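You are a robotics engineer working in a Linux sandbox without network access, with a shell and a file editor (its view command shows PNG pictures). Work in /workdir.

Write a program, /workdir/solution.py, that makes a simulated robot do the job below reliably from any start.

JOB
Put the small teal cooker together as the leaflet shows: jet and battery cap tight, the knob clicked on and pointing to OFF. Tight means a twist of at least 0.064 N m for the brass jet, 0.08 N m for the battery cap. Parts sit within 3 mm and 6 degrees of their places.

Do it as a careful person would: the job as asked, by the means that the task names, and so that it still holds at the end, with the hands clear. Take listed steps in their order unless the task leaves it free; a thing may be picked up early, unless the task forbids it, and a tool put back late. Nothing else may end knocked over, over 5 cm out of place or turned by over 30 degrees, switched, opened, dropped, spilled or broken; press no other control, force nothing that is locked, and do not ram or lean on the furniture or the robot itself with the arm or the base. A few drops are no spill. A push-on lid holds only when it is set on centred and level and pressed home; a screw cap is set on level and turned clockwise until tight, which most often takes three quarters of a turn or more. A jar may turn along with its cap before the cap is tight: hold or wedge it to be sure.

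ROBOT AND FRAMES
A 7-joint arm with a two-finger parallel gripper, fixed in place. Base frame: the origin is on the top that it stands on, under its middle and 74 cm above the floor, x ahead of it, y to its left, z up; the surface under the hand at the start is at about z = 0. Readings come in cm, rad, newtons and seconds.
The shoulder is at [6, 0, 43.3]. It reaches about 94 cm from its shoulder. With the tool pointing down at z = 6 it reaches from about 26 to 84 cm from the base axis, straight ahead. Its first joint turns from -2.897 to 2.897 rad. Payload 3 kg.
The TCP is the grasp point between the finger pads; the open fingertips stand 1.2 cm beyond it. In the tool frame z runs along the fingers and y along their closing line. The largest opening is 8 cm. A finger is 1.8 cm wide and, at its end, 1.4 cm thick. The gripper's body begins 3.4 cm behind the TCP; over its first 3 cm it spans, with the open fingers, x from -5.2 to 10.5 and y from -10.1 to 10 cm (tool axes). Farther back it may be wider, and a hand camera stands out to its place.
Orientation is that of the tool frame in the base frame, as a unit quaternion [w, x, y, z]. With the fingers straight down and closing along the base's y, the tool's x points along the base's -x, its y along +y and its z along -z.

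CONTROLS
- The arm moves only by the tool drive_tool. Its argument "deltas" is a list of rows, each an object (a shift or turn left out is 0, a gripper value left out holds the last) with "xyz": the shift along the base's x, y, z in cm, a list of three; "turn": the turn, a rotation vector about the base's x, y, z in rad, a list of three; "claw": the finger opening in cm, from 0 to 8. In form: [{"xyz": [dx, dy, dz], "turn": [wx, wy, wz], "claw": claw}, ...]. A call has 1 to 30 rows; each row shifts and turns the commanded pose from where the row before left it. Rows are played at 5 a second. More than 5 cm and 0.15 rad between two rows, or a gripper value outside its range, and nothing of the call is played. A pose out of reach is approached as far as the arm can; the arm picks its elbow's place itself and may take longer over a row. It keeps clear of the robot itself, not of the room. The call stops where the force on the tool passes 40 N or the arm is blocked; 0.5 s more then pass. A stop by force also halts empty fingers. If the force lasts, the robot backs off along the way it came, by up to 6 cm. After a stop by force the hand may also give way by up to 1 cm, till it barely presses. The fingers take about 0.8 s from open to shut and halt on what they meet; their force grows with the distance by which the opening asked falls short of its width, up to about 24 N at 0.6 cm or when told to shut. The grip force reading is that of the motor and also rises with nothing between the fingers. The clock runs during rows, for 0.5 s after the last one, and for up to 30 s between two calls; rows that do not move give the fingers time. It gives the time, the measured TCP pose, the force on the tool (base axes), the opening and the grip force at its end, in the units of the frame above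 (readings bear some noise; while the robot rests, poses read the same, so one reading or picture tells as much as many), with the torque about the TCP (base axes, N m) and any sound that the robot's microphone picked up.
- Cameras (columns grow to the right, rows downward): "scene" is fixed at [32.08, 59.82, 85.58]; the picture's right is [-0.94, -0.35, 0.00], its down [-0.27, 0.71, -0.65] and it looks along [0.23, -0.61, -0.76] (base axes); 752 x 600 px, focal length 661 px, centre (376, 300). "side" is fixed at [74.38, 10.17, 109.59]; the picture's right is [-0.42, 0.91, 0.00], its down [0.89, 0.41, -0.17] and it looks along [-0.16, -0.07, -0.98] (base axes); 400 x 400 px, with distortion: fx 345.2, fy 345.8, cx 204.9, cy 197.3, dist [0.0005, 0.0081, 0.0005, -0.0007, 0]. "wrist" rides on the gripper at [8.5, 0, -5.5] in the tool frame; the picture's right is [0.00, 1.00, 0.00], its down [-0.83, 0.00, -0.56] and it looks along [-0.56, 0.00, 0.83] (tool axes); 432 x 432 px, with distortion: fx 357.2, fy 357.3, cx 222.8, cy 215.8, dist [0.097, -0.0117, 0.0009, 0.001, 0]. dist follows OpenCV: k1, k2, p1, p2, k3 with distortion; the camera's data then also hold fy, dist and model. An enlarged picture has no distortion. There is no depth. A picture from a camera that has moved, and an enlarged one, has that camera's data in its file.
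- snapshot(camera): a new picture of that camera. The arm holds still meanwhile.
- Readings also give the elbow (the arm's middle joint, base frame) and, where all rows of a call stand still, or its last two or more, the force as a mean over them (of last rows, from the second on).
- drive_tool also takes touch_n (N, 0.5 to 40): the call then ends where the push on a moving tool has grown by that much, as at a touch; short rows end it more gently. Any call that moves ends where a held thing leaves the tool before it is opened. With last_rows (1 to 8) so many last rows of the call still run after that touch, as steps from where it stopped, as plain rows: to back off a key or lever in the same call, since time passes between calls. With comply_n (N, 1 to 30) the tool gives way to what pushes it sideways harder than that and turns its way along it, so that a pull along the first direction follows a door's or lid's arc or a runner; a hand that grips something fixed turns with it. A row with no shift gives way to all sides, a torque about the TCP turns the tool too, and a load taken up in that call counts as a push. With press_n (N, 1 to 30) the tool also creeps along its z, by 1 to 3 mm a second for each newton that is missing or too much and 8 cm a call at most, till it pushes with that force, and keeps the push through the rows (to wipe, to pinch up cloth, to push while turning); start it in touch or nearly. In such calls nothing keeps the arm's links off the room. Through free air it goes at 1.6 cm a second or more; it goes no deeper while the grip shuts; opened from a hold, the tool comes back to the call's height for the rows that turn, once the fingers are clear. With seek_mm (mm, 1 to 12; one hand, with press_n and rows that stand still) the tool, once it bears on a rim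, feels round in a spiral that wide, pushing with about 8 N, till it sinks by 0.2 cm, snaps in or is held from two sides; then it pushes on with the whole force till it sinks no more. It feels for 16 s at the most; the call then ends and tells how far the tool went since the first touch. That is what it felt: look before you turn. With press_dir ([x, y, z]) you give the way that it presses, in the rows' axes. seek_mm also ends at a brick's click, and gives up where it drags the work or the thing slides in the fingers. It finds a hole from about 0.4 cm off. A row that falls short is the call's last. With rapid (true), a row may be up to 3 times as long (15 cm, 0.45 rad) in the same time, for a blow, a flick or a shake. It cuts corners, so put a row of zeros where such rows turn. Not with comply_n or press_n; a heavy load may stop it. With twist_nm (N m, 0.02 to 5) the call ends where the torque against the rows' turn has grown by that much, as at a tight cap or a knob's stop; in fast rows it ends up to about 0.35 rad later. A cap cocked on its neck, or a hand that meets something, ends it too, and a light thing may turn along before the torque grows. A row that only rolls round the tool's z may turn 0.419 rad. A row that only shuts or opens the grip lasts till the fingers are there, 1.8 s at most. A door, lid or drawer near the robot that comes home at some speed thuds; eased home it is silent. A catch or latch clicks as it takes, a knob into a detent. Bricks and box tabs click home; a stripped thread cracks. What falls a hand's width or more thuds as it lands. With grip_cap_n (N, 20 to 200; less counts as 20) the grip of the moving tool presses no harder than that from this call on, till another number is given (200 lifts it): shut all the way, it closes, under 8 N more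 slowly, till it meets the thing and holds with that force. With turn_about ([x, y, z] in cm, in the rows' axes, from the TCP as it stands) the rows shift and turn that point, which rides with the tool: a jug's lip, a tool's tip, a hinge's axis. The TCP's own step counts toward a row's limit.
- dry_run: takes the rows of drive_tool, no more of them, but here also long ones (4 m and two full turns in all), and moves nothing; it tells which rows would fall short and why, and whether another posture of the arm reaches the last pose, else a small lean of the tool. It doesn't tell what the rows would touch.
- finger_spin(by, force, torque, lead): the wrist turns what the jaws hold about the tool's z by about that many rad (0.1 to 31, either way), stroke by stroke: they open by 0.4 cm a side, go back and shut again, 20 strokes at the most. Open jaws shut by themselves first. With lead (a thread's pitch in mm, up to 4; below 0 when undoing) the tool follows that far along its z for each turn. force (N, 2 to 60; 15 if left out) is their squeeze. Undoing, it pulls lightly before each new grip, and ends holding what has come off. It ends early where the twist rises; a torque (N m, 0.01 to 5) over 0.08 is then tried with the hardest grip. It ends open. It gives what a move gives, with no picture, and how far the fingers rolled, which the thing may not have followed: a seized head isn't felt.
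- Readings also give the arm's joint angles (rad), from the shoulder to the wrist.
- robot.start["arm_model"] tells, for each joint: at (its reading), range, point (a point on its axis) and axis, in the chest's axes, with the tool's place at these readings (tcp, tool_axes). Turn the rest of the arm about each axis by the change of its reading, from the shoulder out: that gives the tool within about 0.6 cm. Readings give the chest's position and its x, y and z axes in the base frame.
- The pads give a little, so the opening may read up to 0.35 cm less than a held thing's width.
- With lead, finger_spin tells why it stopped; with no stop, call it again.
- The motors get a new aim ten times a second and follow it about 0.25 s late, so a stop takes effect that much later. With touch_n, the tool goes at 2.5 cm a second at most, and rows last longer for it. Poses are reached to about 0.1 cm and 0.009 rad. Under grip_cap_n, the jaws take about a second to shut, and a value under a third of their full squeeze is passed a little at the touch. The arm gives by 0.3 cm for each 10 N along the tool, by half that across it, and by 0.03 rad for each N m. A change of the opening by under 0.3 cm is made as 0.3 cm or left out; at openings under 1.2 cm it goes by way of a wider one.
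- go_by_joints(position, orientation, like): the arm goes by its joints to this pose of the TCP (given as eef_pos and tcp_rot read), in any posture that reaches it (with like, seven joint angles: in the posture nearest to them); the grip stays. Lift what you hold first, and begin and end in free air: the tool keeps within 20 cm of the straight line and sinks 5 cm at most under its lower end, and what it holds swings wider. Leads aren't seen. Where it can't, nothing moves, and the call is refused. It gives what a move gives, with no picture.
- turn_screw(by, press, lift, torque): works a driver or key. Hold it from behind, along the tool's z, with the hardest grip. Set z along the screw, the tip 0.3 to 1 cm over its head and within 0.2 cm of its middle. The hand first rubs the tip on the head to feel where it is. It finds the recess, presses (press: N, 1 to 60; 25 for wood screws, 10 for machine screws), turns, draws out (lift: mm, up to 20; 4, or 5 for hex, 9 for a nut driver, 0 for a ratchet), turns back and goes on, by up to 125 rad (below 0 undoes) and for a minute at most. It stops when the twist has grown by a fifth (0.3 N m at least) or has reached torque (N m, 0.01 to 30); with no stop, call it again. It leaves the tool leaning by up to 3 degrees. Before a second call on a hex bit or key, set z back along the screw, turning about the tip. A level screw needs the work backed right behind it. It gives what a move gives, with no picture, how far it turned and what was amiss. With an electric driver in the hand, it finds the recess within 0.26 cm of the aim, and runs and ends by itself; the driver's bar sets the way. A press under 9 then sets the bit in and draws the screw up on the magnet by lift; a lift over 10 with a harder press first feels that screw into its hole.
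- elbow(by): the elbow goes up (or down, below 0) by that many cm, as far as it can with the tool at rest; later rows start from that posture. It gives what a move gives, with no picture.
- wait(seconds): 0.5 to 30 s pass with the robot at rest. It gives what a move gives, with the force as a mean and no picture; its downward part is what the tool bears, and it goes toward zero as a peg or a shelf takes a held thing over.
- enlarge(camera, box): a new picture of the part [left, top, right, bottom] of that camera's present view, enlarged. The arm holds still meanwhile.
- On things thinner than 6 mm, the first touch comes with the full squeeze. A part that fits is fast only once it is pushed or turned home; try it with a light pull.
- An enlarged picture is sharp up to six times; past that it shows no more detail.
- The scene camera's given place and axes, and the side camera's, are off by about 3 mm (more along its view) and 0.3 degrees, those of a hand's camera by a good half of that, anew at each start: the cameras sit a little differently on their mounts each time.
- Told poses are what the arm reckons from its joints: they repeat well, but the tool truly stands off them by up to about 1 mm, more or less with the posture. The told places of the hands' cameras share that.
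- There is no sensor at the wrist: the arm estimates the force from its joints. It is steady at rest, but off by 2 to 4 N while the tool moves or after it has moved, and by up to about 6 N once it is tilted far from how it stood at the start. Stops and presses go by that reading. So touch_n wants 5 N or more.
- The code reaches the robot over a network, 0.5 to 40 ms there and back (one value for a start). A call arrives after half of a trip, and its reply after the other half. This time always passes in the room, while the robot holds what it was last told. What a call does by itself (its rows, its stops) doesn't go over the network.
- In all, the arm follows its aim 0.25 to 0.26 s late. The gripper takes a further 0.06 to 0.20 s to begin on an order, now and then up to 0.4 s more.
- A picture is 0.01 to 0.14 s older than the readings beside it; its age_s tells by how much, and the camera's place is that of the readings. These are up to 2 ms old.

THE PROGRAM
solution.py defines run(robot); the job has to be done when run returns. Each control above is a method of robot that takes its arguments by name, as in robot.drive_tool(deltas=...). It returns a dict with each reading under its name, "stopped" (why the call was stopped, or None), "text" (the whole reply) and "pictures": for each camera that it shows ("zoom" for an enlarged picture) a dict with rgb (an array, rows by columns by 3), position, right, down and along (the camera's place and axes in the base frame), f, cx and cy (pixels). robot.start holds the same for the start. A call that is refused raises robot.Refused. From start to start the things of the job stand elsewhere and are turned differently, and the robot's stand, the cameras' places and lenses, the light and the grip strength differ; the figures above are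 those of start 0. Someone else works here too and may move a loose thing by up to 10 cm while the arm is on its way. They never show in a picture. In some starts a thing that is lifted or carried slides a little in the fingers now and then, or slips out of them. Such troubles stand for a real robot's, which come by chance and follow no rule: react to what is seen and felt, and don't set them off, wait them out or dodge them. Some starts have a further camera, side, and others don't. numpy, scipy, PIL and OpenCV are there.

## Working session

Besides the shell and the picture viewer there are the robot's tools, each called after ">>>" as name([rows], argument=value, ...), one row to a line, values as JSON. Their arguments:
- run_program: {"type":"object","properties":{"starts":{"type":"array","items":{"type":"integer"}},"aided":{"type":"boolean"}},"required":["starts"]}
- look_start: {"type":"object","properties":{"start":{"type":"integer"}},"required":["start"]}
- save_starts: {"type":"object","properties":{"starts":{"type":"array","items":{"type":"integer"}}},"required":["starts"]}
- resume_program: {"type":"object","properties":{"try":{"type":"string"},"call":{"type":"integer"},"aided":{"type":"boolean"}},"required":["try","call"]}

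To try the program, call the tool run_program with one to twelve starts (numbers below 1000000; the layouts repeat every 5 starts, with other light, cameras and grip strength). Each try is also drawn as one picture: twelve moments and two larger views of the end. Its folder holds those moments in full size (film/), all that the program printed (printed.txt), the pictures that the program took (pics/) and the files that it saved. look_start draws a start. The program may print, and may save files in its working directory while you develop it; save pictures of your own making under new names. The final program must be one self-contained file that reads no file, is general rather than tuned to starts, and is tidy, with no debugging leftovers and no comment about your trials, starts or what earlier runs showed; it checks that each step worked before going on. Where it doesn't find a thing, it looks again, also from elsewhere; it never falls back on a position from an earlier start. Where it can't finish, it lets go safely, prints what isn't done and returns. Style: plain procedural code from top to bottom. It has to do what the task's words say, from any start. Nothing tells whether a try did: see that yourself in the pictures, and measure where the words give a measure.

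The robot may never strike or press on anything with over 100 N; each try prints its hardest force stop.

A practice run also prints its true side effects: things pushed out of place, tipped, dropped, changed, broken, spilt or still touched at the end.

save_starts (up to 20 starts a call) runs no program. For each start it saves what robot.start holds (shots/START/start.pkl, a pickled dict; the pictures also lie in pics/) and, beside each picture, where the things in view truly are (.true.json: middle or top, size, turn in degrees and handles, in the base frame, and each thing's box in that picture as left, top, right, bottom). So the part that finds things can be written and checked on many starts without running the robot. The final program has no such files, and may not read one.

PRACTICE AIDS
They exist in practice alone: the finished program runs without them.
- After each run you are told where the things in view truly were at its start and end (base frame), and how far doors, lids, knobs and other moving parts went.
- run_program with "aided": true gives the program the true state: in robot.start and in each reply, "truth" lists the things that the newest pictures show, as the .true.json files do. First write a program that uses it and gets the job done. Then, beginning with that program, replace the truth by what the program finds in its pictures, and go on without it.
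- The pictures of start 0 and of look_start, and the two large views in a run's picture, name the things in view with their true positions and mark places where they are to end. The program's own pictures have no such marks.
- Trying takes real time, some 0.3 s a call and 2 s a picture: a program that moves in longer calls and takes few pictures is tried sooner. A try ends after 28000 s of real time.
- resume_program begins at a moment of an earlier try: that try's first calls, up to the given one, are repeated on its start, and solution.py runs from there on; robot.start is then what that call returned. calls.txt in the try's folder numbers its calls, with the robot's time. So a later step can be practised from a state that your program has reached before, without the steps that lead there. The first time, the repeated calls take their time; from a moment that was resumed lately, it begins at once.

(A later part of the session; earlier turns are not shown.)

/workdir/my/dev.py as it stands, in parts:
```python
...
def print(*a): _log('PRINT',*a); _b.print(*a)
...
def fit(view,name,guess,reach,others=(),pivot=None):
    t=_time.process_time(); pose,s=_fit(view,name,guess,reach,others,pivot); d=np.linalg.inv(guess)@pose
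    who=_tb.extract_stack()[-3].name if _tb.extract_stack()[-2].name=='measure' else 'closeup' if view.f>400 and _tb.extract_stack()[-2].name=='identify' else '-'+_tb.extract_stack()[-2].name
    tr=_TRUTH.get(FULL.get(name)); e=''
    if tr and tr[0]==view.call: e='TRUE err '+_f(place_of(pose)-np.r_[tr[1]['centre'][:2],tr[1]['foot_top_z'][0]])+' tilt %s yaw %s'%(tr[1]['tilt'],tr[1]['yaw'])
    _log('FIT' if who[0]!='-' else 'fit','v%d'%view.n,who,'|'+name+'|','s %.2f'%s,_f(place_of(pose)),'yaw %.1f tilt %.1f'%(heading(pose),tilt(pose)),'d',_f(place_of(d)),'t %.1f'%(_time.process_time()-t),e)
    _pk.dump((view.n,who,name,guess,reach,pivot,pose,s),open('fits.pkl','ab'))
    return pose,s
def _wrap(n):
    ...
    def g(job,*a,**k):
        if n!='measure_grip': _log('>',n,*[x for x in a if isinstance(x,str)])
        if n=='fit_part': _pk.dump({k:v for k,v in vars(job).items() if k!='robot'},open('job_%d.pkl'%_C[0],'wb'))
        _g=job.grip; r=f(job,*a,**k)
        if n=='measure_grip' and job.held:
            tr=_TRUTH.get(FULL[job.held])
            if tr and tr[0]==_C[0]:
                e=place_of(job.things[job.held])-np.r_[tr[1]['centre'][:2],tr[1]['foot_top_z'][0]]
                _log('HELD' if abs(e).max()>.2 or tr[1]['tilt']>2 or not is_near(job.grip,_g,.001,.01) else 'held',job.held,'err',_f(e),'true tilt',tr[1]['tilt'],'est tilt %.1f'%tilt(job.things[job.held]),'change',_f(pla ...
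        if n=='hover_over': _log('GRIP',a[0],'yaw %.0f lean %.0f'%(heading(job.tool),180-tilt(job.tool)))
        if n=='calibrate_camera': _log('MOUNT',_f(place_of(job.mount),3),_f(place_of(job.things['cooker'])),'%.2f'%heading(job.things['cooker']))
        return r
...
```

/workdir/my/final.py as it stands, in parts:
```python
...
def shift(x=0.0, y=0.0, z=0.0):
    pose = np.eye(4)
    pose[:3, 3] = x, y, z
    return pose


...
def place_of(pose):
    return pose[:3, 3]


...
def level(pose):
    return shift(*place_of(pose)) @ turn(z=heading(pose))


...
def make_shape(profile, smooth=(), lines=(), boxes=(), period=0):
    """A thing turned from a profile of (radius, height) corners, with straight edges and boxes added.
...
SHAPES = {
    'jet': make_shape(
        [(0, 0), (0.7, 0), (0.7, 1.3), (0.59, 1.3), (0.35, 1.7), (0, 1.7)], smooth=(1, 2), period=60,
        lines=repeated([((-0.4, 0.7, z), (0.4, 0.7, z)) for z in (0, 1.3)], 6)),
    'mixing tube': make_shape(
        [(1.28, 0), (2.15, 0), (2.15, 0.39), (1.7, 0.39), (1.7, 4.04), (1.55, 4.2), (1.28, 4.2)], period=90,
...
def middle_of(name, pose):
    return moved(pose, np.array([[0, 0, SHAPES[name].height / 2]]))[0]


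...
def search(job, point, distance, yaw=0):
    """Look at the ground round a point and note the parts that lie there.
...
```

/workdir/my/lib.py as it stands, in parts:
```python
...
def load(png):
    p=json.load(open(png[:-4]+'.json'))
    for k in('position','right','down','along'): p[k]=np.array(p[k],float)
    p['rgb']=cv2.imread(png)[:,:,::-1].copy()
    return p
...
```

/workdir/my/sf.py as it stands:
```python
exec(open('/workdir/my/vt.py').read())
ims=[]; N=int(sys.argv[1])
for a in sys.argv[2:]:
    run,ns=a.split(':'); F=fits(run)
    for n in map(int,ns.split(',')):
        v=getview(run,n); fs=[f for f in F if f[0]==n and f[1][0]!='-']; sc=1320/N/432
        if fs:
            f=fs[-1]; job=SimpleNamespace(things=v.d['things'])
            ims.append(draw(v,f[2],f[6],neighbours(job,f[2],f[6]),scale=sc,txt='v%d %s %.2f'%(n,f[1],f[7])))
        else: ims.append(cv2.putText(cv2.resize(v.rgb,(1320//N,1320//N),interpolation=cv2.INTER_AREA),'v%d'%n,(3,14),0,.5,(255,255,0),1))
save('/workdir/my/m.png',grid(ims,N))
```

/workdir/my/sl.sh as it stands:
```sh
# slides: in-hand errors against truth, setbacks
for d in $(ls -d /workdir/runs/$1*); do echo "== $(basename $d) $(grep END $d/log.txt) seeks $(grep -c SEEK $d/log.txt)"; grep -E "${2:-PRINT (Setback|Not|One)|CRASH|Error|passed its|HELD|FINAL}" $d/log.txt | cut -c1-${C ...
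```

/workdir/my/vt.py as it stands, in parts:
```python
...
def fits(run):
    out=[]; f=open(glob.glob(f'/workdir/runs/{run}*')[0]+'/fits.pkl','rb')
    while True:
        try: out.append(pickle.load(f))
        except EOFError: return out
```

>>> run_program(starts=[4,8,10,17,22,27,32,13], aided=true)

```text
start 4: the program ran to its end; ended at 638 s after 390 calls; force stops 0; side effects: none; picture: runs/027_start4/film.png
truly, at the start (base frame, cm): small teal cooker middle [28.6, -39.1, 4.2], turned 89.0 degrees; mixing tube middle [35.5, -19.5, 3.1], turned 91.0 degrees; copper air collar middle [35.1, -11.3, 1.7], turned 91.0 degrees; spill dish middle [22.6, -14.7, 1.8], turned 91.0 degrees; burner cup middle [34.0, -2.2, 2.1], turned 91.0 degrees; brass flame ring middle [43.0, -15.5, 1.9], turned 91.0 degrees; black burner disc middle [42.6, -6.1, 1.7], turned 91.0 degrees; black pot rest middle [23.5, -67.2, 4.3], turned 90.0 degrees; spark battery middle [18.4, -1.9, 3.5], turned 91.0 degrees; chrome dial ring middle [40.0, -75.3, 1.5], turned 90.0 degrees; brass jet middle [39.9, -58.3, 1.9], turned 90.0 degrees; battery cap middle [25.2, -1.8, 2.4], turned 91.0 degrees; pointer knob middle [39.9, -66.6, 2.3], turned 90.0 degrees; cooker parts board middle [30.5, -10.5, 1.1], turned 91.0 degrees
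truly, at the end (base frame, cm): small teal cooker middle [28.6, -39.1, 4.2], turned 89.0 degrees; mixing tube middle [26.8, -39.1, 6.1], turned 88.0 degrees; copper air collar middle [26.8, -39.1, 5.1], turned 50.0 degrees; spill dish middle [26.7, -39.1, 6.3], turned 100.0 degrees; burner cup middle [26.8, -39.1, 8.3], turned 30.0 degrees; brass flame ring middle [26.8, -39.1, 9.6], turned 60.0 degrees; black burner disc middle [26.7, -39.2, 10.5], turned 23.0 degrees; black pot rest middle [26.7, -39.2, 9.5], turned -91.0 degrees; spark battery middle [40.3, -46.3, 6.5], turned 28.0 degrees; chrome dial ring middle [40.7, -32.4, 6.7], turned -33.0 degrees; brass jet middle [26.7, -39.0, 5.9], turned -89.0 degrees; battery cap middle [40.4, -46.3, 8.0], turned 54.0 degrees; pointer knob middle [40.7, -32.3, 8.5], turned 88.0 degrees; cooker parts board middle [29.0, -67.2, 0.5], turned 90.0 degrees; cooker leaflet middle [-4.0, -42.4, 13.3], turned 100.0 degrees
Setback: the burner disc slipped out of the fingers.
Setback: the battery slipped out of the fingers.
The cooker is put together.

start 8: the program ran to its end; ended at 639 s after 384 calls; force stops 0; side effects: none; picture: runs/027_start8/film.png
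truly, at the start (base frame, cm): small teal cooker middle [49.8, -6.3, 4.2], turned 140.0 degrees; mixing tube middle [39.6, 11.2, 3.1], turned 134.0 degrees; copper air collar middle [33.8, 16.9, 1.7], turned 134.0 degrees; spill dish middle [26.9, 5.9, 1.8], turned 134.0 degrees; burner cup middle [26.7, 22.8, 2.1], turned 134.0 degrees; brass flame ring middle [42.4, 19.2, 1.9], turned 134.0 degrees; black burner disc middle [35.8, 25.8, 1.7], turned 134.0 degrees; black pot rest middle [66.0, -31.4, 4.3], turned 134.0 degrees; spark battery middle [15.1, 12.4, 3.5], turned 134.0 degrees; chrome dial ring middle [83.6, -25.9, 1.5], turned 134.0 degrees; brass jet middle [71.8, -13.6, 1.9], turned 134.0 degrees; battery cap middle [20.0, 17.1, 2.4], turned 134.0 degrees; pointer knob middle [77.5, -19.6, 2.3], turned 134.0 degrees; cooker leaflet middle [26.3, -29.9, 13.3], turned 130.0 degrees; cooker parts board middle [70.0, -27.6, 0.5], turned 134.0 degrees
truly, at the end (base frame, cm): small teal cooker middle [49.8, -6.3, 4.2], turned 140.0 degrees; mixing tube middle [48.6, -7.7, 6.1], turned 50.0 degrees; copper air collar middle [48.6, -7.7, 5.1], turned 93.0 degrees; spill dish middle [48.6, -7.6, 6.3], turned 71.0 degrees; burner cup middle [48.6, -7.7, 8.3], turned 73.0 degrees; brass flame ring middle [48.7, -7.7, 9.6], turned 134.0 degrees; black burner disc middle [48.7, -7.8, 10.5], turned 83.0 degrees; black pot rest middle [48.7, -7.7, 9.5], turned -40.0 degrees; spark battery middle [62.8, -1.7, 6.5], turned 174.0 degrees; chrome dial ring middle [52.1, 7.3, 6.7], turned -16.0 degrees; brass jet middle [48.6, -7.7, 5.9], turned -153.0 degrees; battery cap middle [62.9, -1.6, 8.0], turned 97.0 degrees; pointer knob middle [52.2, 7.4, 8.5],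 turned 140.0 degrees; cooker parts board middle [70.0, -27.6, 0.5], turned 134.0 degrees; cooker leaflet middle [26.3, -29.9, 13.3], turned 130.0 degrees
Setback: the spill dish slipped out of the fingers.
Setback: the burner disc is not where it was seen.
The cooker is put together.

start 10: the program ran to its end; ended at 603 s after 359 calls; force stops 0; side effects: none; picture: runs/027_start10/film.png
truly, at the start (base frame, cm): small teal cooker middle [49.9, -8.3, 4.2], turned 136.0 degrees; mixing tube middle [39.9, 11.6, 3.1], turned 138.0 degrees; copper air collar middle [33.7, 16.9, 1.7], turned 138.0 degrees; spill dish middle [27.7, 5.4, 1.8], turned 138.0 degrees; burner cup middle [26.2, 22.3, 2.1], turned 138.0 degrees; brass flame ring middle [42.1, 19.8, 1.9], turned 138.0 degrees; black burner disc middle [35.0, 25.9, 1.7], turned 138.0 degrees; black pot rest middle [65.6, -31.6, 4.3], turned 135.0 degrees; spark battery middle [15.4, 11.0, 3.5], turned 138.0 degrees; chrome dial ring middle [83.0, -25.7, 1.5], turned 135.0 degrees; brass jet middle [71.0, -13.7, 1.9], turned 135.0 degrees; battery cap middle [20.0, 16.0, 2.4], turned 138.0 degrees; pointer knob middle [76.9, -19.6, 2.3], turned 135.0 degrees; cooker parts board middle [30.0, 14.0, 1.1], turned 138.0 degrees
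truly, at the end (base frame, cm): small teal cooker middle [49.9, -8.3, 4.2], turned 136.0 degrees; mixing tube middle [48.6, -9.7, 6.1], turned 136.0 degrees; copper air collar middle [48.6, -9.7, 5.1], turned 94.0 degrees; spill dish middle [48.6, -9.7, 6.3], turned 144.0 degrees; burner cup middle [48.6, -9.7, 8.3], turned 74.0 degrees; brass flame ring middle [48.7, -9.7, 9.6], turned 94.0 degrees; black burner disc middle [48.8, -9.8, 10.5], turned 84.0 degrees; black pot rest middle [48.5, -9.7, 9.5], turned -44.0 degrees; spark battery middle [63.2, -4.5, 6.5], turned 95.0 degrees; chrome dial ring middle [53.1, 5.1, 6.7], turned -19.0 degrees; brass jet middle [48.6, -9.6, 5.9], turned -38.0 degrees; battery cap middle [63.2, -4.6, 8.0], turned 98.0 degrees; pointer knob middle [53.2, 5.2, 8.5], turned 138.0 degrees; cooker parts board middle [69.4, -27.7, 0.5], turned 135.0 degrees; cooker leaflet middle [29.3, -29.4, 13.3], turned 132.0 degrees
The cooker is put together.

start 17: the program ran to its end; ended at 525 s after 333 calls; force stops 0; side effects: none; picture: runs/027_start17/film.png
truly, at the start (base frame, cm): small teal cooker middle [49.1, -7.9, 4.2], turned 136.0 degrees; mixing tube middle [39.8, 11.4, 3.1], turned 139.0 degrees; copper air collar middle [33.5, 16.7, 1.7], turned 139.0 degrees; spill dish middle [27.6, 5.1, 1.8], turned 139.0 degrees; burner cup middle [26.0, 21.9, 2.1], turned 139.0 degrees; brass flame ring middle [41.9, 19.7, 1.9], turned 139.0 degrees; black burner disc middle [34.7, 25.7, 1.7], turned 139.0 degrees; black pot rest middle [66.0, -30.8, 4.3], turned 136.0 degrees; spark battery middle [15.3, 10.5, 3.5], turned 139.0 degrees; chrome dial ring middle [83.3, -24.7, 1.5], turned 136.0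 degrees; brass jet middle [71.2, -12.9, 1.9], turned 136.0 degrees; battery cap middle [19.8, 15.6, 2.4], turned 139.0 degrees; pointer knob middle [77.1, -18.7, 2.3], turned 136.0 degrees; cooker parts board middle [29.9, 13.7, 1.1], turned 139.0 degrees
truly, at the end (base frame, cm): small teal cooker middle [49.0, -7.9, 4.2], turned 136.0 degrees; mixing tube middle [47.7, -9.2, 6.1], turned 136.0 degrees; copper air collar middle [47.7, -9.2, 5.1], turned 95.0 degrees; spill dish middle [47.7, -9.2, 6.3], turned 145.0 degrees; burner cup middle [47.6, -9.2, 8.3], turned 75.0 degrees; brass flame ring middle [47.6, -9.2, 9.6], turned 95.0 degrees; black burner disc middle [47.6, -9.2, 10.5], turned 85.0 degrees; black pot rest middle [66.0, -30.8, 4.3], turned 136.0 degrees; spark battery middle [62.4, -4.2, 6.5], turned 166.0 degrees; chrome dial ring middle [83.3, -24.7, 1.5], turned 136.0 degrees; brass jet middle [47.8, -9.2, 5.9], turned -92.0 degrees; battery cap middle [62.4, -4.1, 8.6], turned 104.0 degrees; pointer knob middle [77.1, -18.7, 2.3], turned 136.0 degrees; cooker parts board middle [29.9, 13.7, 1.1], turned 139.0 degrees
Setback: the battery cap is not where it was seen.
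Not done:

start 22: the program ran to its end; ended at 620 s after 361 calls; force stops 0; side effects: none; picture: runs/027_start22/film.png
truly, at the start (base frame, cm): small teal cooker middle [49.1, -7.9, 4.2], turned 136.0 degrees; mixing tube middle [39.8, 11.4, 3.1], turned 139.0 degrees; copper air collar middle [33.5, 16.7, 1.7], turned 139.0 degrees; spill dish middle [27.6, 5.1, 1.8], turned 139.0 degrees; burner cup middle [26.0, 21.9, 2.1], turned 139.0 degrees; brass flame ring middle [41.9, 19.7, 1.9], turned 139.0 degrees; black burner disc middle [34.7, 25.7, 1.7], turned 139.0 degrees; black pot rest middle [66.0, -30.8, 4.3], turned 136.0 degrees; spark battery middle [15.3, 10.5, 3.5], turned 139.0 degrees; chrome dial ring middle [83.3, -24.7, 1.5], turned 136.0 degrees; brass jet middle [71.2, -12.9, 1.9], turned 136.0 degrees; battery cap middle [19.8, 15.6, 2.4], turned 139.0 degrees; pointer knob middle [77.1, -18.7, 2.3], turned 136.0 degrees; cooker leaflet middle [29.2, -30.4, 13.3], turned 136.0 degrees; cooker parts board middle [69.8, -26.9, 0.5], turned 136.0 degrees
truly, at the end (base frame, cm): small teal cooker middle [49.1, -7.8, 4.2], turned 136.0 degrees; mixing tube middle [47.8, -9.1, 6.1], turned 136.0 degrees; copper air collar middle [47.9, -9.0, 5.1], turned 95.0 degrees; spill dish middle [47.8, -9.2, 6.3], turned 147.0 degrees; burner cup middle [47.8, -9.1, 8.3], turned 75.0 degrees; brass flame ring middle [47.8, -9.0, 9.6], turned 95.0 degrees; black burner disc middle [47.8, -9.0, 10.5], turned 85.0 degrees; black pot rest middle [47.9, -9.3, 9.5], turned -44.0 degrees; spark battery middle [62.4, -4.1, 6.5], turned 165.0 degrees; chrome dial ring middle [52.3, 5.6, 6.7], turned -18.0 degrees; battery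 cap middle [62.4, -4.1, 8.0], turned 99.0 degrees; pointer knob middle [52.3, 5.6, 8.5], turned 138.0 degrees; cooker parts board middle [69.8, -26.9, 0.5], turned 136.0 degrees; cooker leaflet middle [29.2, -30.4, 13.3], turned 136.0 degrees
The cooker is put together.

start 27: the program ran to its end; ended at 596 s after 358 calls; force stops 0; side effects: none; picture: runs/027_start27/film.png
truly, at the start (base frame, cm): small teal cooker middle [49.1, -7.9, 4.2], turned 136.0 degrees; mixing tube middle [39.8, 11.4, 3.1], turned 139.0 degrees; copper air collar middle [33.5, 16.7, 1.7], turned 139.0 degrees; spill dish middle [27.6, 5.1, 1.8], turned 139.0 degrees; burner cup middle [26.0, 21.9, 2.1], turned 139.0 degrees; brass flame ring middle [41.9, 19.6, 1.9], turned 139.0 degrees; black burner disc middle [34.7, 25.7, 1.7], turned 139.0 degrees; black pot rest middle [65.9, -30.9, 4.3], turned 136.0 degrees; spark battery middle [15.4, 10.5, 3.5], turned 139.0 degrees; chrome dial ring middle [83.3, -24.8, 1.5], turned 136.0 degrees; brass jet middle [71.2, -12.9, 1.9], turned 136.0 degrees; battery cap middle [19.8, 15.6, 2.4], turned 139.0 degrees; pointer knob middle [77.1, -18.7, 2.3], turned 136.0 degrees; cooker parts board middle [29.9, 13.7, 1.1], turned 139.0 degrees
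truly, at the end (base frame, cm): small teal cooker middle [49.1, -7.8, 4.2], turned 136.0 degrees; mixing tube middle [47.8, -9.1, 6.1], turned 136.0 degrees; copper air collar middle [47.8, -9.1, 5.1], turned 95.0 degrees; spill dish middle [47.9, -9.1, 6.3], turned 145.0 degrees; burner cup middle [47.8, -9.1, 8.3], turned 75.0 degrees; brass flame ring middle [47.8, -9.1, 9.6], turned 102.0 degrees; black burner disc middle [47.9, -9.1, 10.5], turned 85.0 degrees; black pot rest middle [47.9, -9.2, 9.5], turned -44.0 degrees; spark battery middle [62.4, -4.0, 6.5], turned 166.0 degrees; chrome dial ring middle [52.4, 5.7, 6.7], turned -18.0 degrees; brass jet middle [47.8, -9.1, 5.9], turned -13.0 degrees; battery cap middle [62.4, -4.1, 8.0], turned 101.0 degrees; pointer knob middle [52.4, 5.6, 8.5], turned 137.0 degrees; cooker parts board middle [69.8, -26.9, 0.5], turned 136.0 degrees; cooker leaflet middle [29.2, -30.5, 13.3], turned 136.0 degrees
The cooker is put together.

start 32: the program ran to its end; ended at 605 s after 358 calls; force stops 0; side effects: none; picture: runs/027_start32/film.png
truly, at the start (base frame, cm): small teal cooker middle [49.1, -7.9, 4.2], turned 136.0 degrees; mixing tube middle [39.8, 11.4, 3.1], turned 139.0 degrees; copper air collar middle [33.5, 16.7, 1.7], turned 139.0 degrees; spill dish middle [27.6, 5.1, 1.8], turned 139.0 degrees; burner cup middle [26.0, 21.9, 2.1], turned 139.0 degrees; brass flame ring middle [41.9, 19.7, 1.9], turned 139.0 degrees; black burner disc middle [34.7, 25.7, 1.7], turned 139.0 degrees; black pot rest middle [66.0, -30.8, 4.3], turned 136.0 degrees; spark battery middle [15.3, 10.5, 3.5], turned 139.0 degrees; chrome dial ring middle [83.3, -24.7, 1.5], turned 136.0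 degrees; brass jet middle [71.2, -12.9, 1.9], turned 136.0 degrees; battery cap middle [19.8, 15.6, 2.4], turned 139.0 degrees; pointer knob middle [77.1, -18.7, 2.3], turned 136.0 degrees; cooker leaflet middle [29.2, -30.4, 13.3], turned 136.0 degrees; cooker parts board middle [69.8, -26.9, 0.5], turned 136.0 degrees
truly, at the end (base frame, cm): small teal cooker middle [49.1, -7.9, 4.2], turned 136.0 degrees; mixing tube middle [47.8, -9.2, 6.1], turned 136.0 degrees; copper air collar middle [47.7, -9.2, 5.1], turned 95.0 degrees; spill dish middle [47.7, -9.2, 6.3], turned 145.0 degrees; burner cup middle [47.8, -9.2, 8.3], turned 75.0 degrees; brass flame ring middle [47.8, -9.3, 9.6], turned 95.0 degrees; black burner disc middle [47.8, -9.3, 10.5], turned 85.0 degrees; black pot rest middle [47.8, -9.2, 9.5], turned -44.0 degrees; spark battery middle [62.4, -4.2, 6.5], turned 106.0 degrees; chrome dial ring middle [52.3, 5.6, 6.7], turned -18.0 degrees; brass jet middle [47.8, -9.2, 5.9], turned -44.0 degrees; battery cap middle [62.4, -4.1, 8.0], turned 109.0 degrees; pointer knob middle [52.3, 5.6, 8.5], turned 138.0 degrees; cooker parts board middle [69.8, -26.9, 0.5], turned 136.0 degrees; cooker leaflet middle [29.2, -30.4, 13.3], turned 136.0 degrees
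The cooker is put together.

start 13: the program ran to its end; ended at 358 s after 237 calls; force stops 0; side effects: sv cell is still touched; picture: runs/027_start13/film.png
truly, at the start (base frame, cm): small teal cooker middle [49.8, -6.2, 4.2], turned 140.0 degrees; mixing tube middle [39.6, 11.2, 3.1], turned 134.0 degrees; copper air collar middle [33.7, 17.0, 1.7], turned 134.0 degrees; spill dish middle [26.9, 5.9, 1.8], turned 134.0 degrees; burner cup middle [26.7, 22.8, 2.1], turned 134.0 degrees; brass flame ring middle [42.4, 19.2, 1.9], turned 134.0 degrees; black burner disc middle [35.8, 25.8, 1.7], turned 134.0 degrees; black pot rest middle [66.0, -31.4, 4.3], turned 134.0 degrees; spark battery middle [15.1, 12.4, 3.5], turned 134.0 degrees; chrome dial ring middle [83.6, -25.8, 1.5], turned 134.0 degrees; brass jet middle [71.8, -13.6, 1.9], turned 134.0 degrees; battery cap middle [20.0, 17.1, 2.4], turned 134.0 degrees; pointer knob middle [77.6, -19.6, 2.3], turned 134.0 degrees; cooker leaflet middle [26.3, -29.8, 13.3], turned 130.0 degrees; cooker parts board middle [29.9, 14.4, 1.1], turned 134.0 degrees; cooker parts board middle [70.0, -27.6, 0.5], turned 134.0 degrees
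truly, at the end (base frame, cm): small teal cooker middle [49.8, -6.2, 4.2], turned 140.0 degrees; mixing tube middle [48.7, -7.7, 6.1], turned 49.0 degrees; copper air collar middle [48.7, -7.7, 5.1], turned 94.0 degrees; spill dish middle [48.6, -7.7, 6.3], turned 74.0 degrees; burner cup middle [48.7, -7.7, 8.3], turned 73.0 degrees; brass flame ring middle [48.8, -7.7, 9.6], turned 134.0 degrees; black burner disc middle [48.8, -7.7, 10.5], turned 84.0 degrees; black pot rest middle [66.0, -31.4, 4.3], turned 134.0 degrees; spark battery middle [20.7, 12.5, 10.9], turned 134.0 degrees; chrome dial ring middle [83.6, -25.8, 1.5], turned 134.0 degrees; brass jet middle [48.6, -7.6, 5.9], turned -160.0 degrees; battery cap middle [20.0, 17.1, 2.4], turned 134.0 degrees; pointer knob middle [77.6, -19.6, 2.3], turned 134.0 degrees; cooker parts board middle [29.9, 14.4, 1.1], turned 134.0 degrees; cooker leaflet middle [26.3, -29.8, 13.3], turned 130.0 degrees
Setback: the arm fell short of a pose.
Setback: the arm fell short of a pose.
Setback: the arm fell short of a pose.
Setback: the arm fell short of a pose.
Setback: the arm fell short of a pose.
Setback: the arm fell short of a pose.
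Setback: the arm fell short of a pose.
Setback: the arm fell short of a pose.
Setback: the arm fell short of a pose.
Not done: battery, battery cap, dial ring, knob, pot rest.
```

```bash
cd /workdir; C=170 sh my/sl.sh 027 'PRINT (Setback|Not|One)|CRASH|Error|passed its|HELD' | uniq -f2 | head -70
```

```text
== 027_start10 359 603 END real 935 cpu 43 seeks 1
55 64 HELD jet err [0.06 0.02 -0.06] true tilt 0 est tilt 0.2 change [0.00 0.05 0.00]
59 70 HELD jet err [0.07 -0.01 0.02] true tilt 0 est tilt 0.1 change [-0.00 -0.02 -0.00]
92 201 HELD mixing tube err [-0.05 0.01 0.02] true tilt 0 est tilt 0.2 change [-0.01 0.01 0.00]
96 208 HELD mixing tube err [-0.04 -0.07 -0.01] true tilt 0 est tilt 0.1 change [0.04 -0.05 -0.00]
114 226 HELD air collar err [-0.04 -0.03 -0.02] true tilt 0 est tilt 0.1 change [-0.01 0.01 0.00]
119 237 HELD air collar err [-0.03 -0.01 -0.01] true tilt 0 est tilt 0.1 change [0.02 -0.04 -0.00]
137 255 HELD spill dish err [-0.04 -0.06 0.05] true tilt 0 est tilt 0.2 change [-0.02 -0.05 0.00]
141 262 HELD spill dish err [-0.07 -0.03 0.01] true tilt 0 est tilt 0.2 change [0.01 0.03 -0.00]
159 281 HELD burner cup err [-0.00 0.03 -0.03] true tilt 0 est tilt 0.4 change [-0.09 -0.07 -0.05]
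163 287 HELD burner cup err [-0.07 0.01 -0.05] true tilt 0 est tilt 0.2 change [0.03 -0.03 0.00]
181 306 HELD flame ring err [0.04 -0.00 -0.04] true tilt 0 est tilt 0.2 change [0.01 -0.01 0.00]
185 311 HELD flame ring err [0.01 0.01 0.00] true tilt 0 est tilt 0.1 change [-0.01 0.01 -0.00]
203 331 HELD burner disc err [-0.18 0.00 0.08] true tilt 0 est tilt 0.4 change [0.00 -0.00 0.00]
207 336 HELD burner disc err [-0.11 -0.02 0.06] true tilt 0 est tilt 0.1 change [0.07 0.06 0.07]
226 357 HELD battery err [0.05 -0.02 0.06] true tilt 0 est tilt 0.0 change [-0.00 -0.01 0.00]
230 364 HELD battery err [-0.06 -0.01 0.02] true tilt 0 est tilt 0.4 change [-0.10 -0.03 -0.01]
248 386 HELD battery cap err [-0.03 0.02 0.10] true tilt 0 est tilt 0.2 change [-0.06 -0.05 0.07]
252 392 HELD battery cap err [-0.01 -0.03 0.07] true tilt 0 est tilt 0.1 change [-0.01 0.01 -0.00]
254 396 HELD battery cap err [-0.13 -0.09 0.08] true tilt 0 est tilt 0.2 change [0.04 -0.04 0.00]
287 516 HELD dial ring err [0.12 -0.04 -0.03] true tilt 0 est tilt 0.2 change [0.01 0.02 -0.00]
291 522 HELD dial ring err [0.09 0.02 -0.01] true tilt 0 est tilt 0.2 change [-0.01 -0.03 0.00]
309 542 HELD knob err [0.02 0.05 -0.03] true tilt 0 est tilt 0.2 change [-0.00 -0.00 -0.00]
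313 548 HELD knob err [-0.01 0.05 -0.02] true tilt 0 est tilt 0.1 change [-0.00 -0.02 -0.00]
349 589 HELD pot rest err [-0.07 0.06 -0.00] true tilt 0 est tilt 0.1 change [-0.00 0.04 0.00]
353 598 HELD pot rest err [-0.07 0.00 0.04] true tilt 0 est tilt 0.2 change [-0.00 0.01 0.00]
== 027_start13 237 358 END real 528 cpu 31 seeks 0
55 54 HELD jet err [-0.03 0.02 0.03] true tilt 0 est tilt 0.2 change [-0.02 -0.01 -0.00]
59 59 HELD jet err [-0.00 -0.04 -0.01] true tilt 0 est tilt 0.2 change [0.02 0.01 0.00]
91 193 HELD mixing tube err [-0.03 0.04 -0.02] true tilt 0 est tilt 0.3 change [-0.02 -0.02 -0.00]
95 200 HELD mixing tube err [-0.06 -0.00 -0.01] true tilt 0 est tilt 0.0 change [-0.02 -0.03 -0.00]
113 218 HELD air collar err [0.06 0.01 0.01] true tilt 0 est tilt 0.2 change [-0.03 0.05 0.00]
118 228 HELD air collar err [-0.06 0.01 -0.02] true tilt 0 est tilt 0.1 change [0.02 -0.03 -0.00]
136 247 HELD spill dish err [0.05 0.02 0.02] true tilt 0 est tilt 0.2 change [-0.02 0.02 0.00]
140 254 HELD spill dish err [-0.03 0.04 -0.04] true tilt 0 est tilt 0.1 change [0.01 -0.01 -0.00]
158 273 HELD burner cup err [-0.02 0.05 -0.07] true tilt 0 est tilt 0.2 change [-0.04 0.04 -0.00]
162 279 HELD burner cup err [-0.02 0.09 -0.02] true tilt 0 est tilt 0.2 change [0.01 -0.01 0.00]
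180 298 HELD flame ring err [0.02 0.04 0.02] true tilt 0 est tilt 0.2 change [0.01 0.07 0.00]
184 303 HELD flame ring err [-0.01 0.04 0.01] true tilt 0 est tilt 0.2 change [-0.00 -0.02 -0.00]
202 322 HELD burner disc err [-0.07 0.04 0.03] true tilt 0 est tilt 0.1 change [-0.01 0.01 0.00]
206 328 HELD burner disc err [-0.03 0.02 0.01] true tilt 0 est tilt 0.1 change [-0.01 0.01 0.00]
221 344 PRINT Setback: the arm fell short of a pose.
237 358 PRINT Not done: battery, battery cap, dial ring, knob, pot rest.
== 027_start17 333 525 END real 743 cpu 63 seeks 2
52 64 HELD jet err [0.06 -0.12 0.01] true tilt 0 est tilt 0.1 change [-0.00 -0.00 0.00]
56 69 HELD jet err [0.10 -0.09 0.02] true tilt 0 est tilt 0.1 change [0.00 0.01 -0.00]
58 75 HELD jet err [0.10 -0.11 0.01] true tilt 0 est tilt 0.3 change [-0.00 -0.03 0.00]
91 210 HELD mixing tube err [0.05 -0.15 -0.04] true tilt 0 est tilt 0.1 change [-0.00 0.01 0.00]
95 217 HELD mixing tube err [0.08 -0.07 -0.00] true tilt 0 est tilt 0.1 change [-0.01 0.01 0.00]
113 236 HELD air collar err [0.04 -0.12 0.01] true tilt 0 est tilt 0.1 change [-0.03 0.04 0.00]
118 246 HELD air collar err [0.07 -0.12 0.05] true tilt 0 est tilt 0.1 change [0.03 -0.05 -0.00]
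136 264 HELD spill dish err [-0.01 -0.07 0.10] true tilt 0 est tilt 0.3 change [0.01 0.03 -0.00]
140 270 HELD spill dish err [-0.03 -0.08 -0.00] true tilt 0 est tilt 0.0 change [-0.01 -0.01 0.00]
158 290 HELD burner cup err [0.02 -0.08 0.07] true tilt 0 est tilt 0.1 change [-0.00 0.00 -0.00]
162 296 HELD burner cup err [0.01 -0.13 0.00] true tilt 0 est tilt 0.0 change [-0.00 0.00 -0.00]
180 315 HELD flame ring err [0.01 -0.12 -0.01] true tilt 0 est tilt 0.2 change [-0.01 0.02 -0.00]
184 320 HELD flame ring err [0.05 -0.13 -0.01] true tilt 0 est tilt 0.2 change [-0.00 0.00 -0.00]
202 339 HELD burner disc err [-0.01 -0.07 0.02] true tilt 0 est tilt 0.1 change [-0.04 0.04 -0.00]
206 345 HELD burner disc err [0.02 -0.08 0.02] true tilt 0 est tilt 0.0 change [0.01 -0.01 0.00]
225 365 HELD battery err [0.02 -0.03 0.11] true tilt 0 est tilt 0.1 change [-0.00 0.08 0.00]
229 373 HELD battery err [-0.07 -0.07 0.06] true tilt 0 est tilt 0.1 change [0.00 -0.03 0.00]
247 394 HELD battery cap err [-0.02 -0.03 0.00] true tilt 0 est tilt 0.3 change [-0.02 0.04 -0.00]
251 400 HELD battery cap err [0.01 -0.11 0.02] true tilt 0 est tilt 0.3 change [0.01 -0.02 0.00]
253 403 HELD battery cap err [-0.06 -0.14 0.01] true tilt 0 est tilt 0.3 change [0.01 -0.02 0.00]
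266 416 PRINT Setback: the battery cap is not where it was seen.
333 525 PRINT Not done: dev: not found
== 027_start22 361 620 END real 999 cpu 42 seeks 1
53 62 HELD jet err [0.10 0.07 0.05] true tilt 0 est tilt 0.1 change [0.00 -0.03 0.00]
57 67 HELD jet err [0.09 0.02 0.02] true tilt 0 est tilt 0.0 change [0.00 -0.02 0.00]
92 206 HELD mixing tube err [0.10 0.01 0.05] true tilt 0 est tilt 0.3 change [-0.01 0.01 0.00]
```

```bash
cd /workdir; grep -E "^(21[3-9]|22[0-9]) " runs/027_start13/log.txt | grep -vE " fit " | cut -c1-190 | head -32; echo; grep -E "battery cap\|" runs/027_start17/log.txt | grep -v " fit " | cut -c1-170 | tail -8
```

```text
214 337 . drive_tool 12  [19.34 12.42 9.49] F [1.4 -3.1 -0.5] op 2.57 J [0.17 0.47 0.25 2.76 0.32 0.79 0.11]  
214 337 GRIP battery yaw 180 lean 52
215 337 FIT v73 reach_for |battery| s 0.56 [15.08 12.45 1.00] yaw -0.0 tilt 0.0 d [-0.00 0.01 0.00] t 0.1 TRUE err [-0.02 0.05 0.00] tilt 0 yaw 134.0
216 338 . drive_tool 3  [17.85 12.52 6.71] F [0.6 -0.6 2.3] op 2.57 J [0.18 0.58 0.25 2.75 0.33 0.70 0.09]  
217 340 . drive_tool 9 touch [15.05 12.49 4.51] F [1.7 -1.2 3.4] op 2.57 J [0.18 0.68 0.27 2.77 0.36 0.58 0.08]  
218 340 FIT v74 reach_for |battery| s 0.68 [15.09 12.47 1.00] yaw -0.0 tilt 0.0 d [0.01 0.02 0.00] t 0.1 TRUE err [-0.01 0.07 0.00] tilt 0 yaw 134.0
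219 342 . drive_tool 2  [15.03 12.44 4.51] F [0.5 -1.1 3.3] op 1.33 J [0.18 0.68 0.27 2.77 0.36 0.57 0.07]  
220 343 . drive_tool 3  [15.03 12.43 5.82] F [0.7 -0.5 0.2] op 1.33 J [0.18 0.63 0.28 2.79 0.37 0.60 0.08]  
221 344 . drive_tool 4  [15.25 12.44 5.96] F [-0.5 -0.7 1.3] op 1.33 J [0.17 0.62 0.28 2.79 0.36 0.61 0.08] out of reach, approached as far as the arm can: row 1 (row 1: the arm would meet t
221 344 PRINT Setback: the arm fell short of a pose.
222 344 . drive_tool 3  [15.24 12.44 5.95] F [-0.4 -0.6 1.3] op 1.33 J [0.17 0.62 0.28 2.79 0.36 0.61 0.08] out of reach, approached as far as the arm can: row 1 (row 1: the arm would meet t
222 344 PRINT Setback: the arm fell short of a pose.
223 345 . drive_tool 3  [15.24 12.44 5.95] F [-0.3 -0.7 1.3] op 1.33 J [0.17 0.62 0.28 2.79 0.36 0.61 0.08] out of reach, approached as far as the arm can: row 1 (row 1: the arm would meet t
223 345 PRINT Setback: the arm fell short of a pose.
224 346 . drive_tool 3  [15.24 12.44 5.95] F [-0.4 -0.7 1.3] op 1.33 J [0.17 0.62 0.28 2.79 0.36 0.61 0.08] out of reach, approached as far as the arm can: row 1 (row 1: the arm would meet t
224 346 PRINT Setback: the arm fell short of a pose.
225 346 . drive_tool 3  [15.24 12.44 5.95] F [-0.4 -0.8 1.3] op 1.33 J [0.17 0.62 0.28 2.79 0.36 0.61 0.08] out of reach, approached as far as the arm can: row 1 (row 1: the arm would meet t
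225 346 PRINT Setback: the arm fell short of a pose.
226 347 . drive_tool 3  [15.24 12.44 5.95] F [-0.4 -0.7 1.4] op 1.33 J [0.17 0.62 0.28 2.79 0.36 0.61 0.08] out of reach, approached as far as the arm can: row 1 (row 1: the arm would meet t
226 347 PRINT Setback: the arm fell short of a pose.
227 348 . drive_tool 3  [15.24 12.44 5.95] F [-0.4 -0.7 1.3] op 1.33 J [0.17 0.62 0.28 2.79 0.36 0.61 0.08] out of reach, approached as far as the arm can: row 1 (row 1: the arm would meet t
227 348 PRINT Setback: the arm fell short of a pose.
227 348 > put_back
229 349 . drive_tool 4  [19.32 12.36 9.44] F [-2.1 -1.0 0.7] op 1.33 J [0.16 0.47 0.25 2.75 0.32 0.80 0.11]  

238 383 FIT v76 reach_for |battery cap| s 0.54 [19.85 15.56 1.00] yaw -0.0 tilt 0.0 d [0.04 0.02 0.00] t 0.1 TRUE err [0.05 -0.04 0.00] tilt 0 yaw 139.0
241 387 FIT v77 reach_for |battery cap| s 0.45 [19.83 15.52 1.00] yaw -0.0 tilt 0.0 d [-0.02 -0.04 0.00] t 0.1 TRUE err [0.03 -0.08 0.00] tilt 0 yaw 139.0
247 394 FIT v79 measure_grip |battery cap| s 0.50 [66.95 -4.53 10.11] yaw -34.0 tilt 0.4 d [-0.05 0.03 0.11] t 0.1 TRUE err [-0.05 -0.03 0.11] tilt 0 yaw 105.0
251 400 FIT v80 measure_grip |battery cap| s 0.42 [62.51 -4.31 7.94] yaw -34.0 tilt 0.9 d [0.02 -0.02 0.12] t 0.1 TRUE err [0.01 -0.11 0.14] tilt 0 yaw 105.0
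253 403 FIT v81 measure_grip |battery cap| s 0.39 [62.32 -4.24 7.37] yaw -33.8 tilt 0.1 d [-0.00 -0.02 0.16] t 0.1 TRUE err [-0.08 -0.14 0.17] tilt 0 yaw 104.0
258 408 FIT v82 inspect |battery cap| s 0.53 [62.27 -4.25 7.46] yaw -33.9 tilt 0.3 d [-0.14 -0.04 0.29] t 0.2 TRUE err [-0.13 -0.15 0.26] tilt 0 yaw 104.0
262 410 FIT v83 reach_for |battery cap| s 0.41 [62.48 -4.30 7.20] yaw -33.9 tilt 0.3 d [0.05 -0.02 0.00] t 0.1 TRUE err [0.08 -0.20 0.00] tilt 0 yaw 104.0
265 414 FIT v84 reach_for |battery cap| s 0.27 [62.50 -4.26 7.20] yaw -33.9 tilt 0.0 d [-0.00 0.05 0.00] t 0.1 TRUE err [0.10 -0.16 0.00] tilt 0 yaw 104.0
```

```bash
cd /workdir; sed -i "s/ or not is_near(job.grip,_g,.001,.01) else/ or not is_near(job.grip,_g,.2,2) else/" my/dev.py; for r in 4 8; do grep -B3 -A9 "slipped out" runs/027_start$r/log.txt | grep -vE " fit | > " | sed 's/J \[[^]]*\]//' | cut -c1-150 | grep -E "STOP|closeup|slipped|drive_tool (3|4) "; done;  python3 my/sf.py 4 027_start17:76,77,81,82,83,84,85,86
```

```text
200 331 . drive_tool 4  [42.55 -6.14 7.74] F [2.7 0.6 -1.6] op 5.48   
202 334 . drive_tool 15  [38.62 -30.75 15.03] F [1.4 2.1 0.3] op 0.0   STOP stopped in row 10: the held thing left the tool; the commanded pose is
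202 334 PRINT Setback: the burner disc slipped out of the fingers.
203 335 . drive_tool 3  [38.64 -30.72 15.02] F [1.4 1.9 0.2] op 0.0   
205 337 . drive_tool 4  [41.42 -33.35 21.68] F [-0.6 2.4 -0.9] op 0.0   
207 337 FIT v70 closeup |burner disc| s 0.84 [39.38 -28.88 6.19] yaw -0.0 tilt 0.0 d [0.01 -0.01 -0.01] t 0.1 TRUE err [-0.02 -0.08 -0.01] tilt 0 yaw 
238 370 . drive_tool 3  [18.28 -1.96 5.98] F [0.9 3.2 -1.5] op 1.33   
239 372 . drive_tool 4  [21.64 -3.93 9.05] F [0.1 2.4 -0.1] op 0.0   STOP stopped in row 4: the held thing left the tool; the commanded pose is 
239 372 PRINT Setback: the battery slipped out of the fingers.
240 373 . drive_tool 3  [21.63 -3.91 9.05] F [0.2 2.3 -0.3] op 0.0   
133 254 . drive_tool 4  [26.80 6.01 7.52] F [0.0 0.4 -0.1] op 2.31   STOP stopped in row 4: the held thing left the tool; the commanded pose is 
133 254 PRINT Setback: the spill dish slipped out of the fingers.
134 255 . drive_tool 3  [26.80 6.01 7.51] F [-0.3 0.5 0.0] op 0.0   
```

View /workdir/my/m.png

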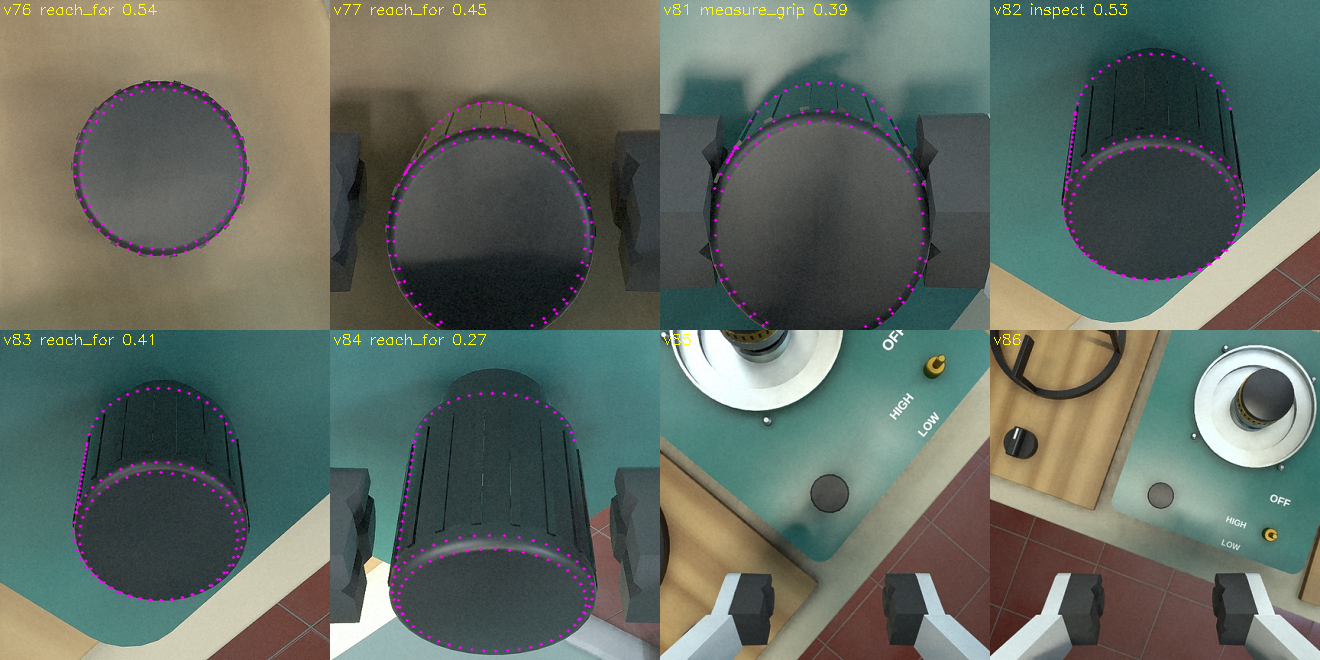

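```bash
cd /workdir; cat > my/cap.py <<'EOF'
exec(open('/workdir/my/vt.py').read())
import os,re
S=[]
for d in sorted(glob.glob('runs/02[47]_*')):
    run=os.path.basename(d); L=open(d+'/log.txt').read()
    for f in fits(run+'' if os.path.exists(d) else run):
        if f[2]=='battery cap' and f[1] in('reach_for','inspect','measure_grip'):
            m=re.search(r'FIT v%d %s \|battery cap\| s [\d.]+ \[(.*?)\].*TRUE err \[(.*?)\] tilt (\d+)'%(f[0],f[1]),L)
            if m and int(m[3])==0:
                p,e=(np.array(x.split(),float) for x in (m[1],m[2]))
                if abs(e[:2]).max()<.3: S.append((d,f[0],f[1],f[6],(p-e)[2]))
S=S[::2]; print(len(S))
def gv(d,n):
    x=pickle.load(open(d+'/v%03d.pkl'%n,'rb')); v=SimpleNamespace(rgb=cv2.imdecode(x['png'],1),pose=x['pose'],f=x['f'],centre=x['centre'],screens=x['screens'],fields={}); v.size=np.array(v.rgb.shape[1::-1]); return v
V=[gv(d,n) for d,n,*_ in S]
def ev(tag,prof,smooth=()):
    SHAPES['battery cap']=make_shape(prof,smooth); out=[]
    for v,(d,n,who,pose,z) in zip(V,S):
        ray=middle_of('battery cap',pose)-place_of(v.pose); g=shift(*ray*(z-pose[2,3])/ray[2])@level(pose)
        p,s=fit(v,'battery cap',g,[.15,.15,.005,.1,.1,0]); p2,s2=fit(v,'battery cap',g,[.3,.3,.4,.1,.1,0]); out.append((s,s2,p2[2,3]-z))
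    o=np.array(out); print(tag,'fixed z: mean %.2f min %.2f | free: %.2f dz %.2f sd %.2f'%(o[:,0].mean(),o[:,0].min(),o[:,1].mean(),o[:,2].mean(),o[:,2].std()))
ev('now',[(0, 0), (1.43, 0), (1.43, 2.65), (1.32, 2.78), (0, 2.78)])
ev('a',[(0,0),(1.45,0),(1.45,2.67),(1.34,2.8),(0,2.8)])
ev('b',[(0,0),(1.43,0),(1.48,0.3),(1.48,2.4),(1.44,2.68),(1.33,2.8),(0,2.8)],(2,))
ev('c',[(0,0),(1.43,0),(1.48,0.3),(1.48,2.4),(1.43,2.72),(0,2.8)],(2,))
ev('d',[(0,0),(1.45,0),(1.45,2.7),(0,2.8)])
ev('e',[(0,0),(1.45,0),(1.46,2.62),(1.42,2.74),(0,2.8)],(2,))
EOF
python3 my/cap.py
```

```text
62
now fixed z: mean 0.46 min 0.35 | free: 0.51 dz 0.17 sd 0.09
a fixed z: mean 0.50 min 0.37 | free: 0.50 dz 0.03 sd 0.11
b fixed z: mean 0.47 min 0.39 | free: 0.49 dz 0.00 sd 0.11
c fixed z: mean 0.51 min 0.39 | free: 0.55 dz -0.10 sd 0.19
d fixed z: mean 0.51 min 0.33 | free: 0.53 dz -0.06 sd 0.17
e fixed z: mean 0.54 min 0.36 | free: 0.56 dz 0.01 sd 0.08
```

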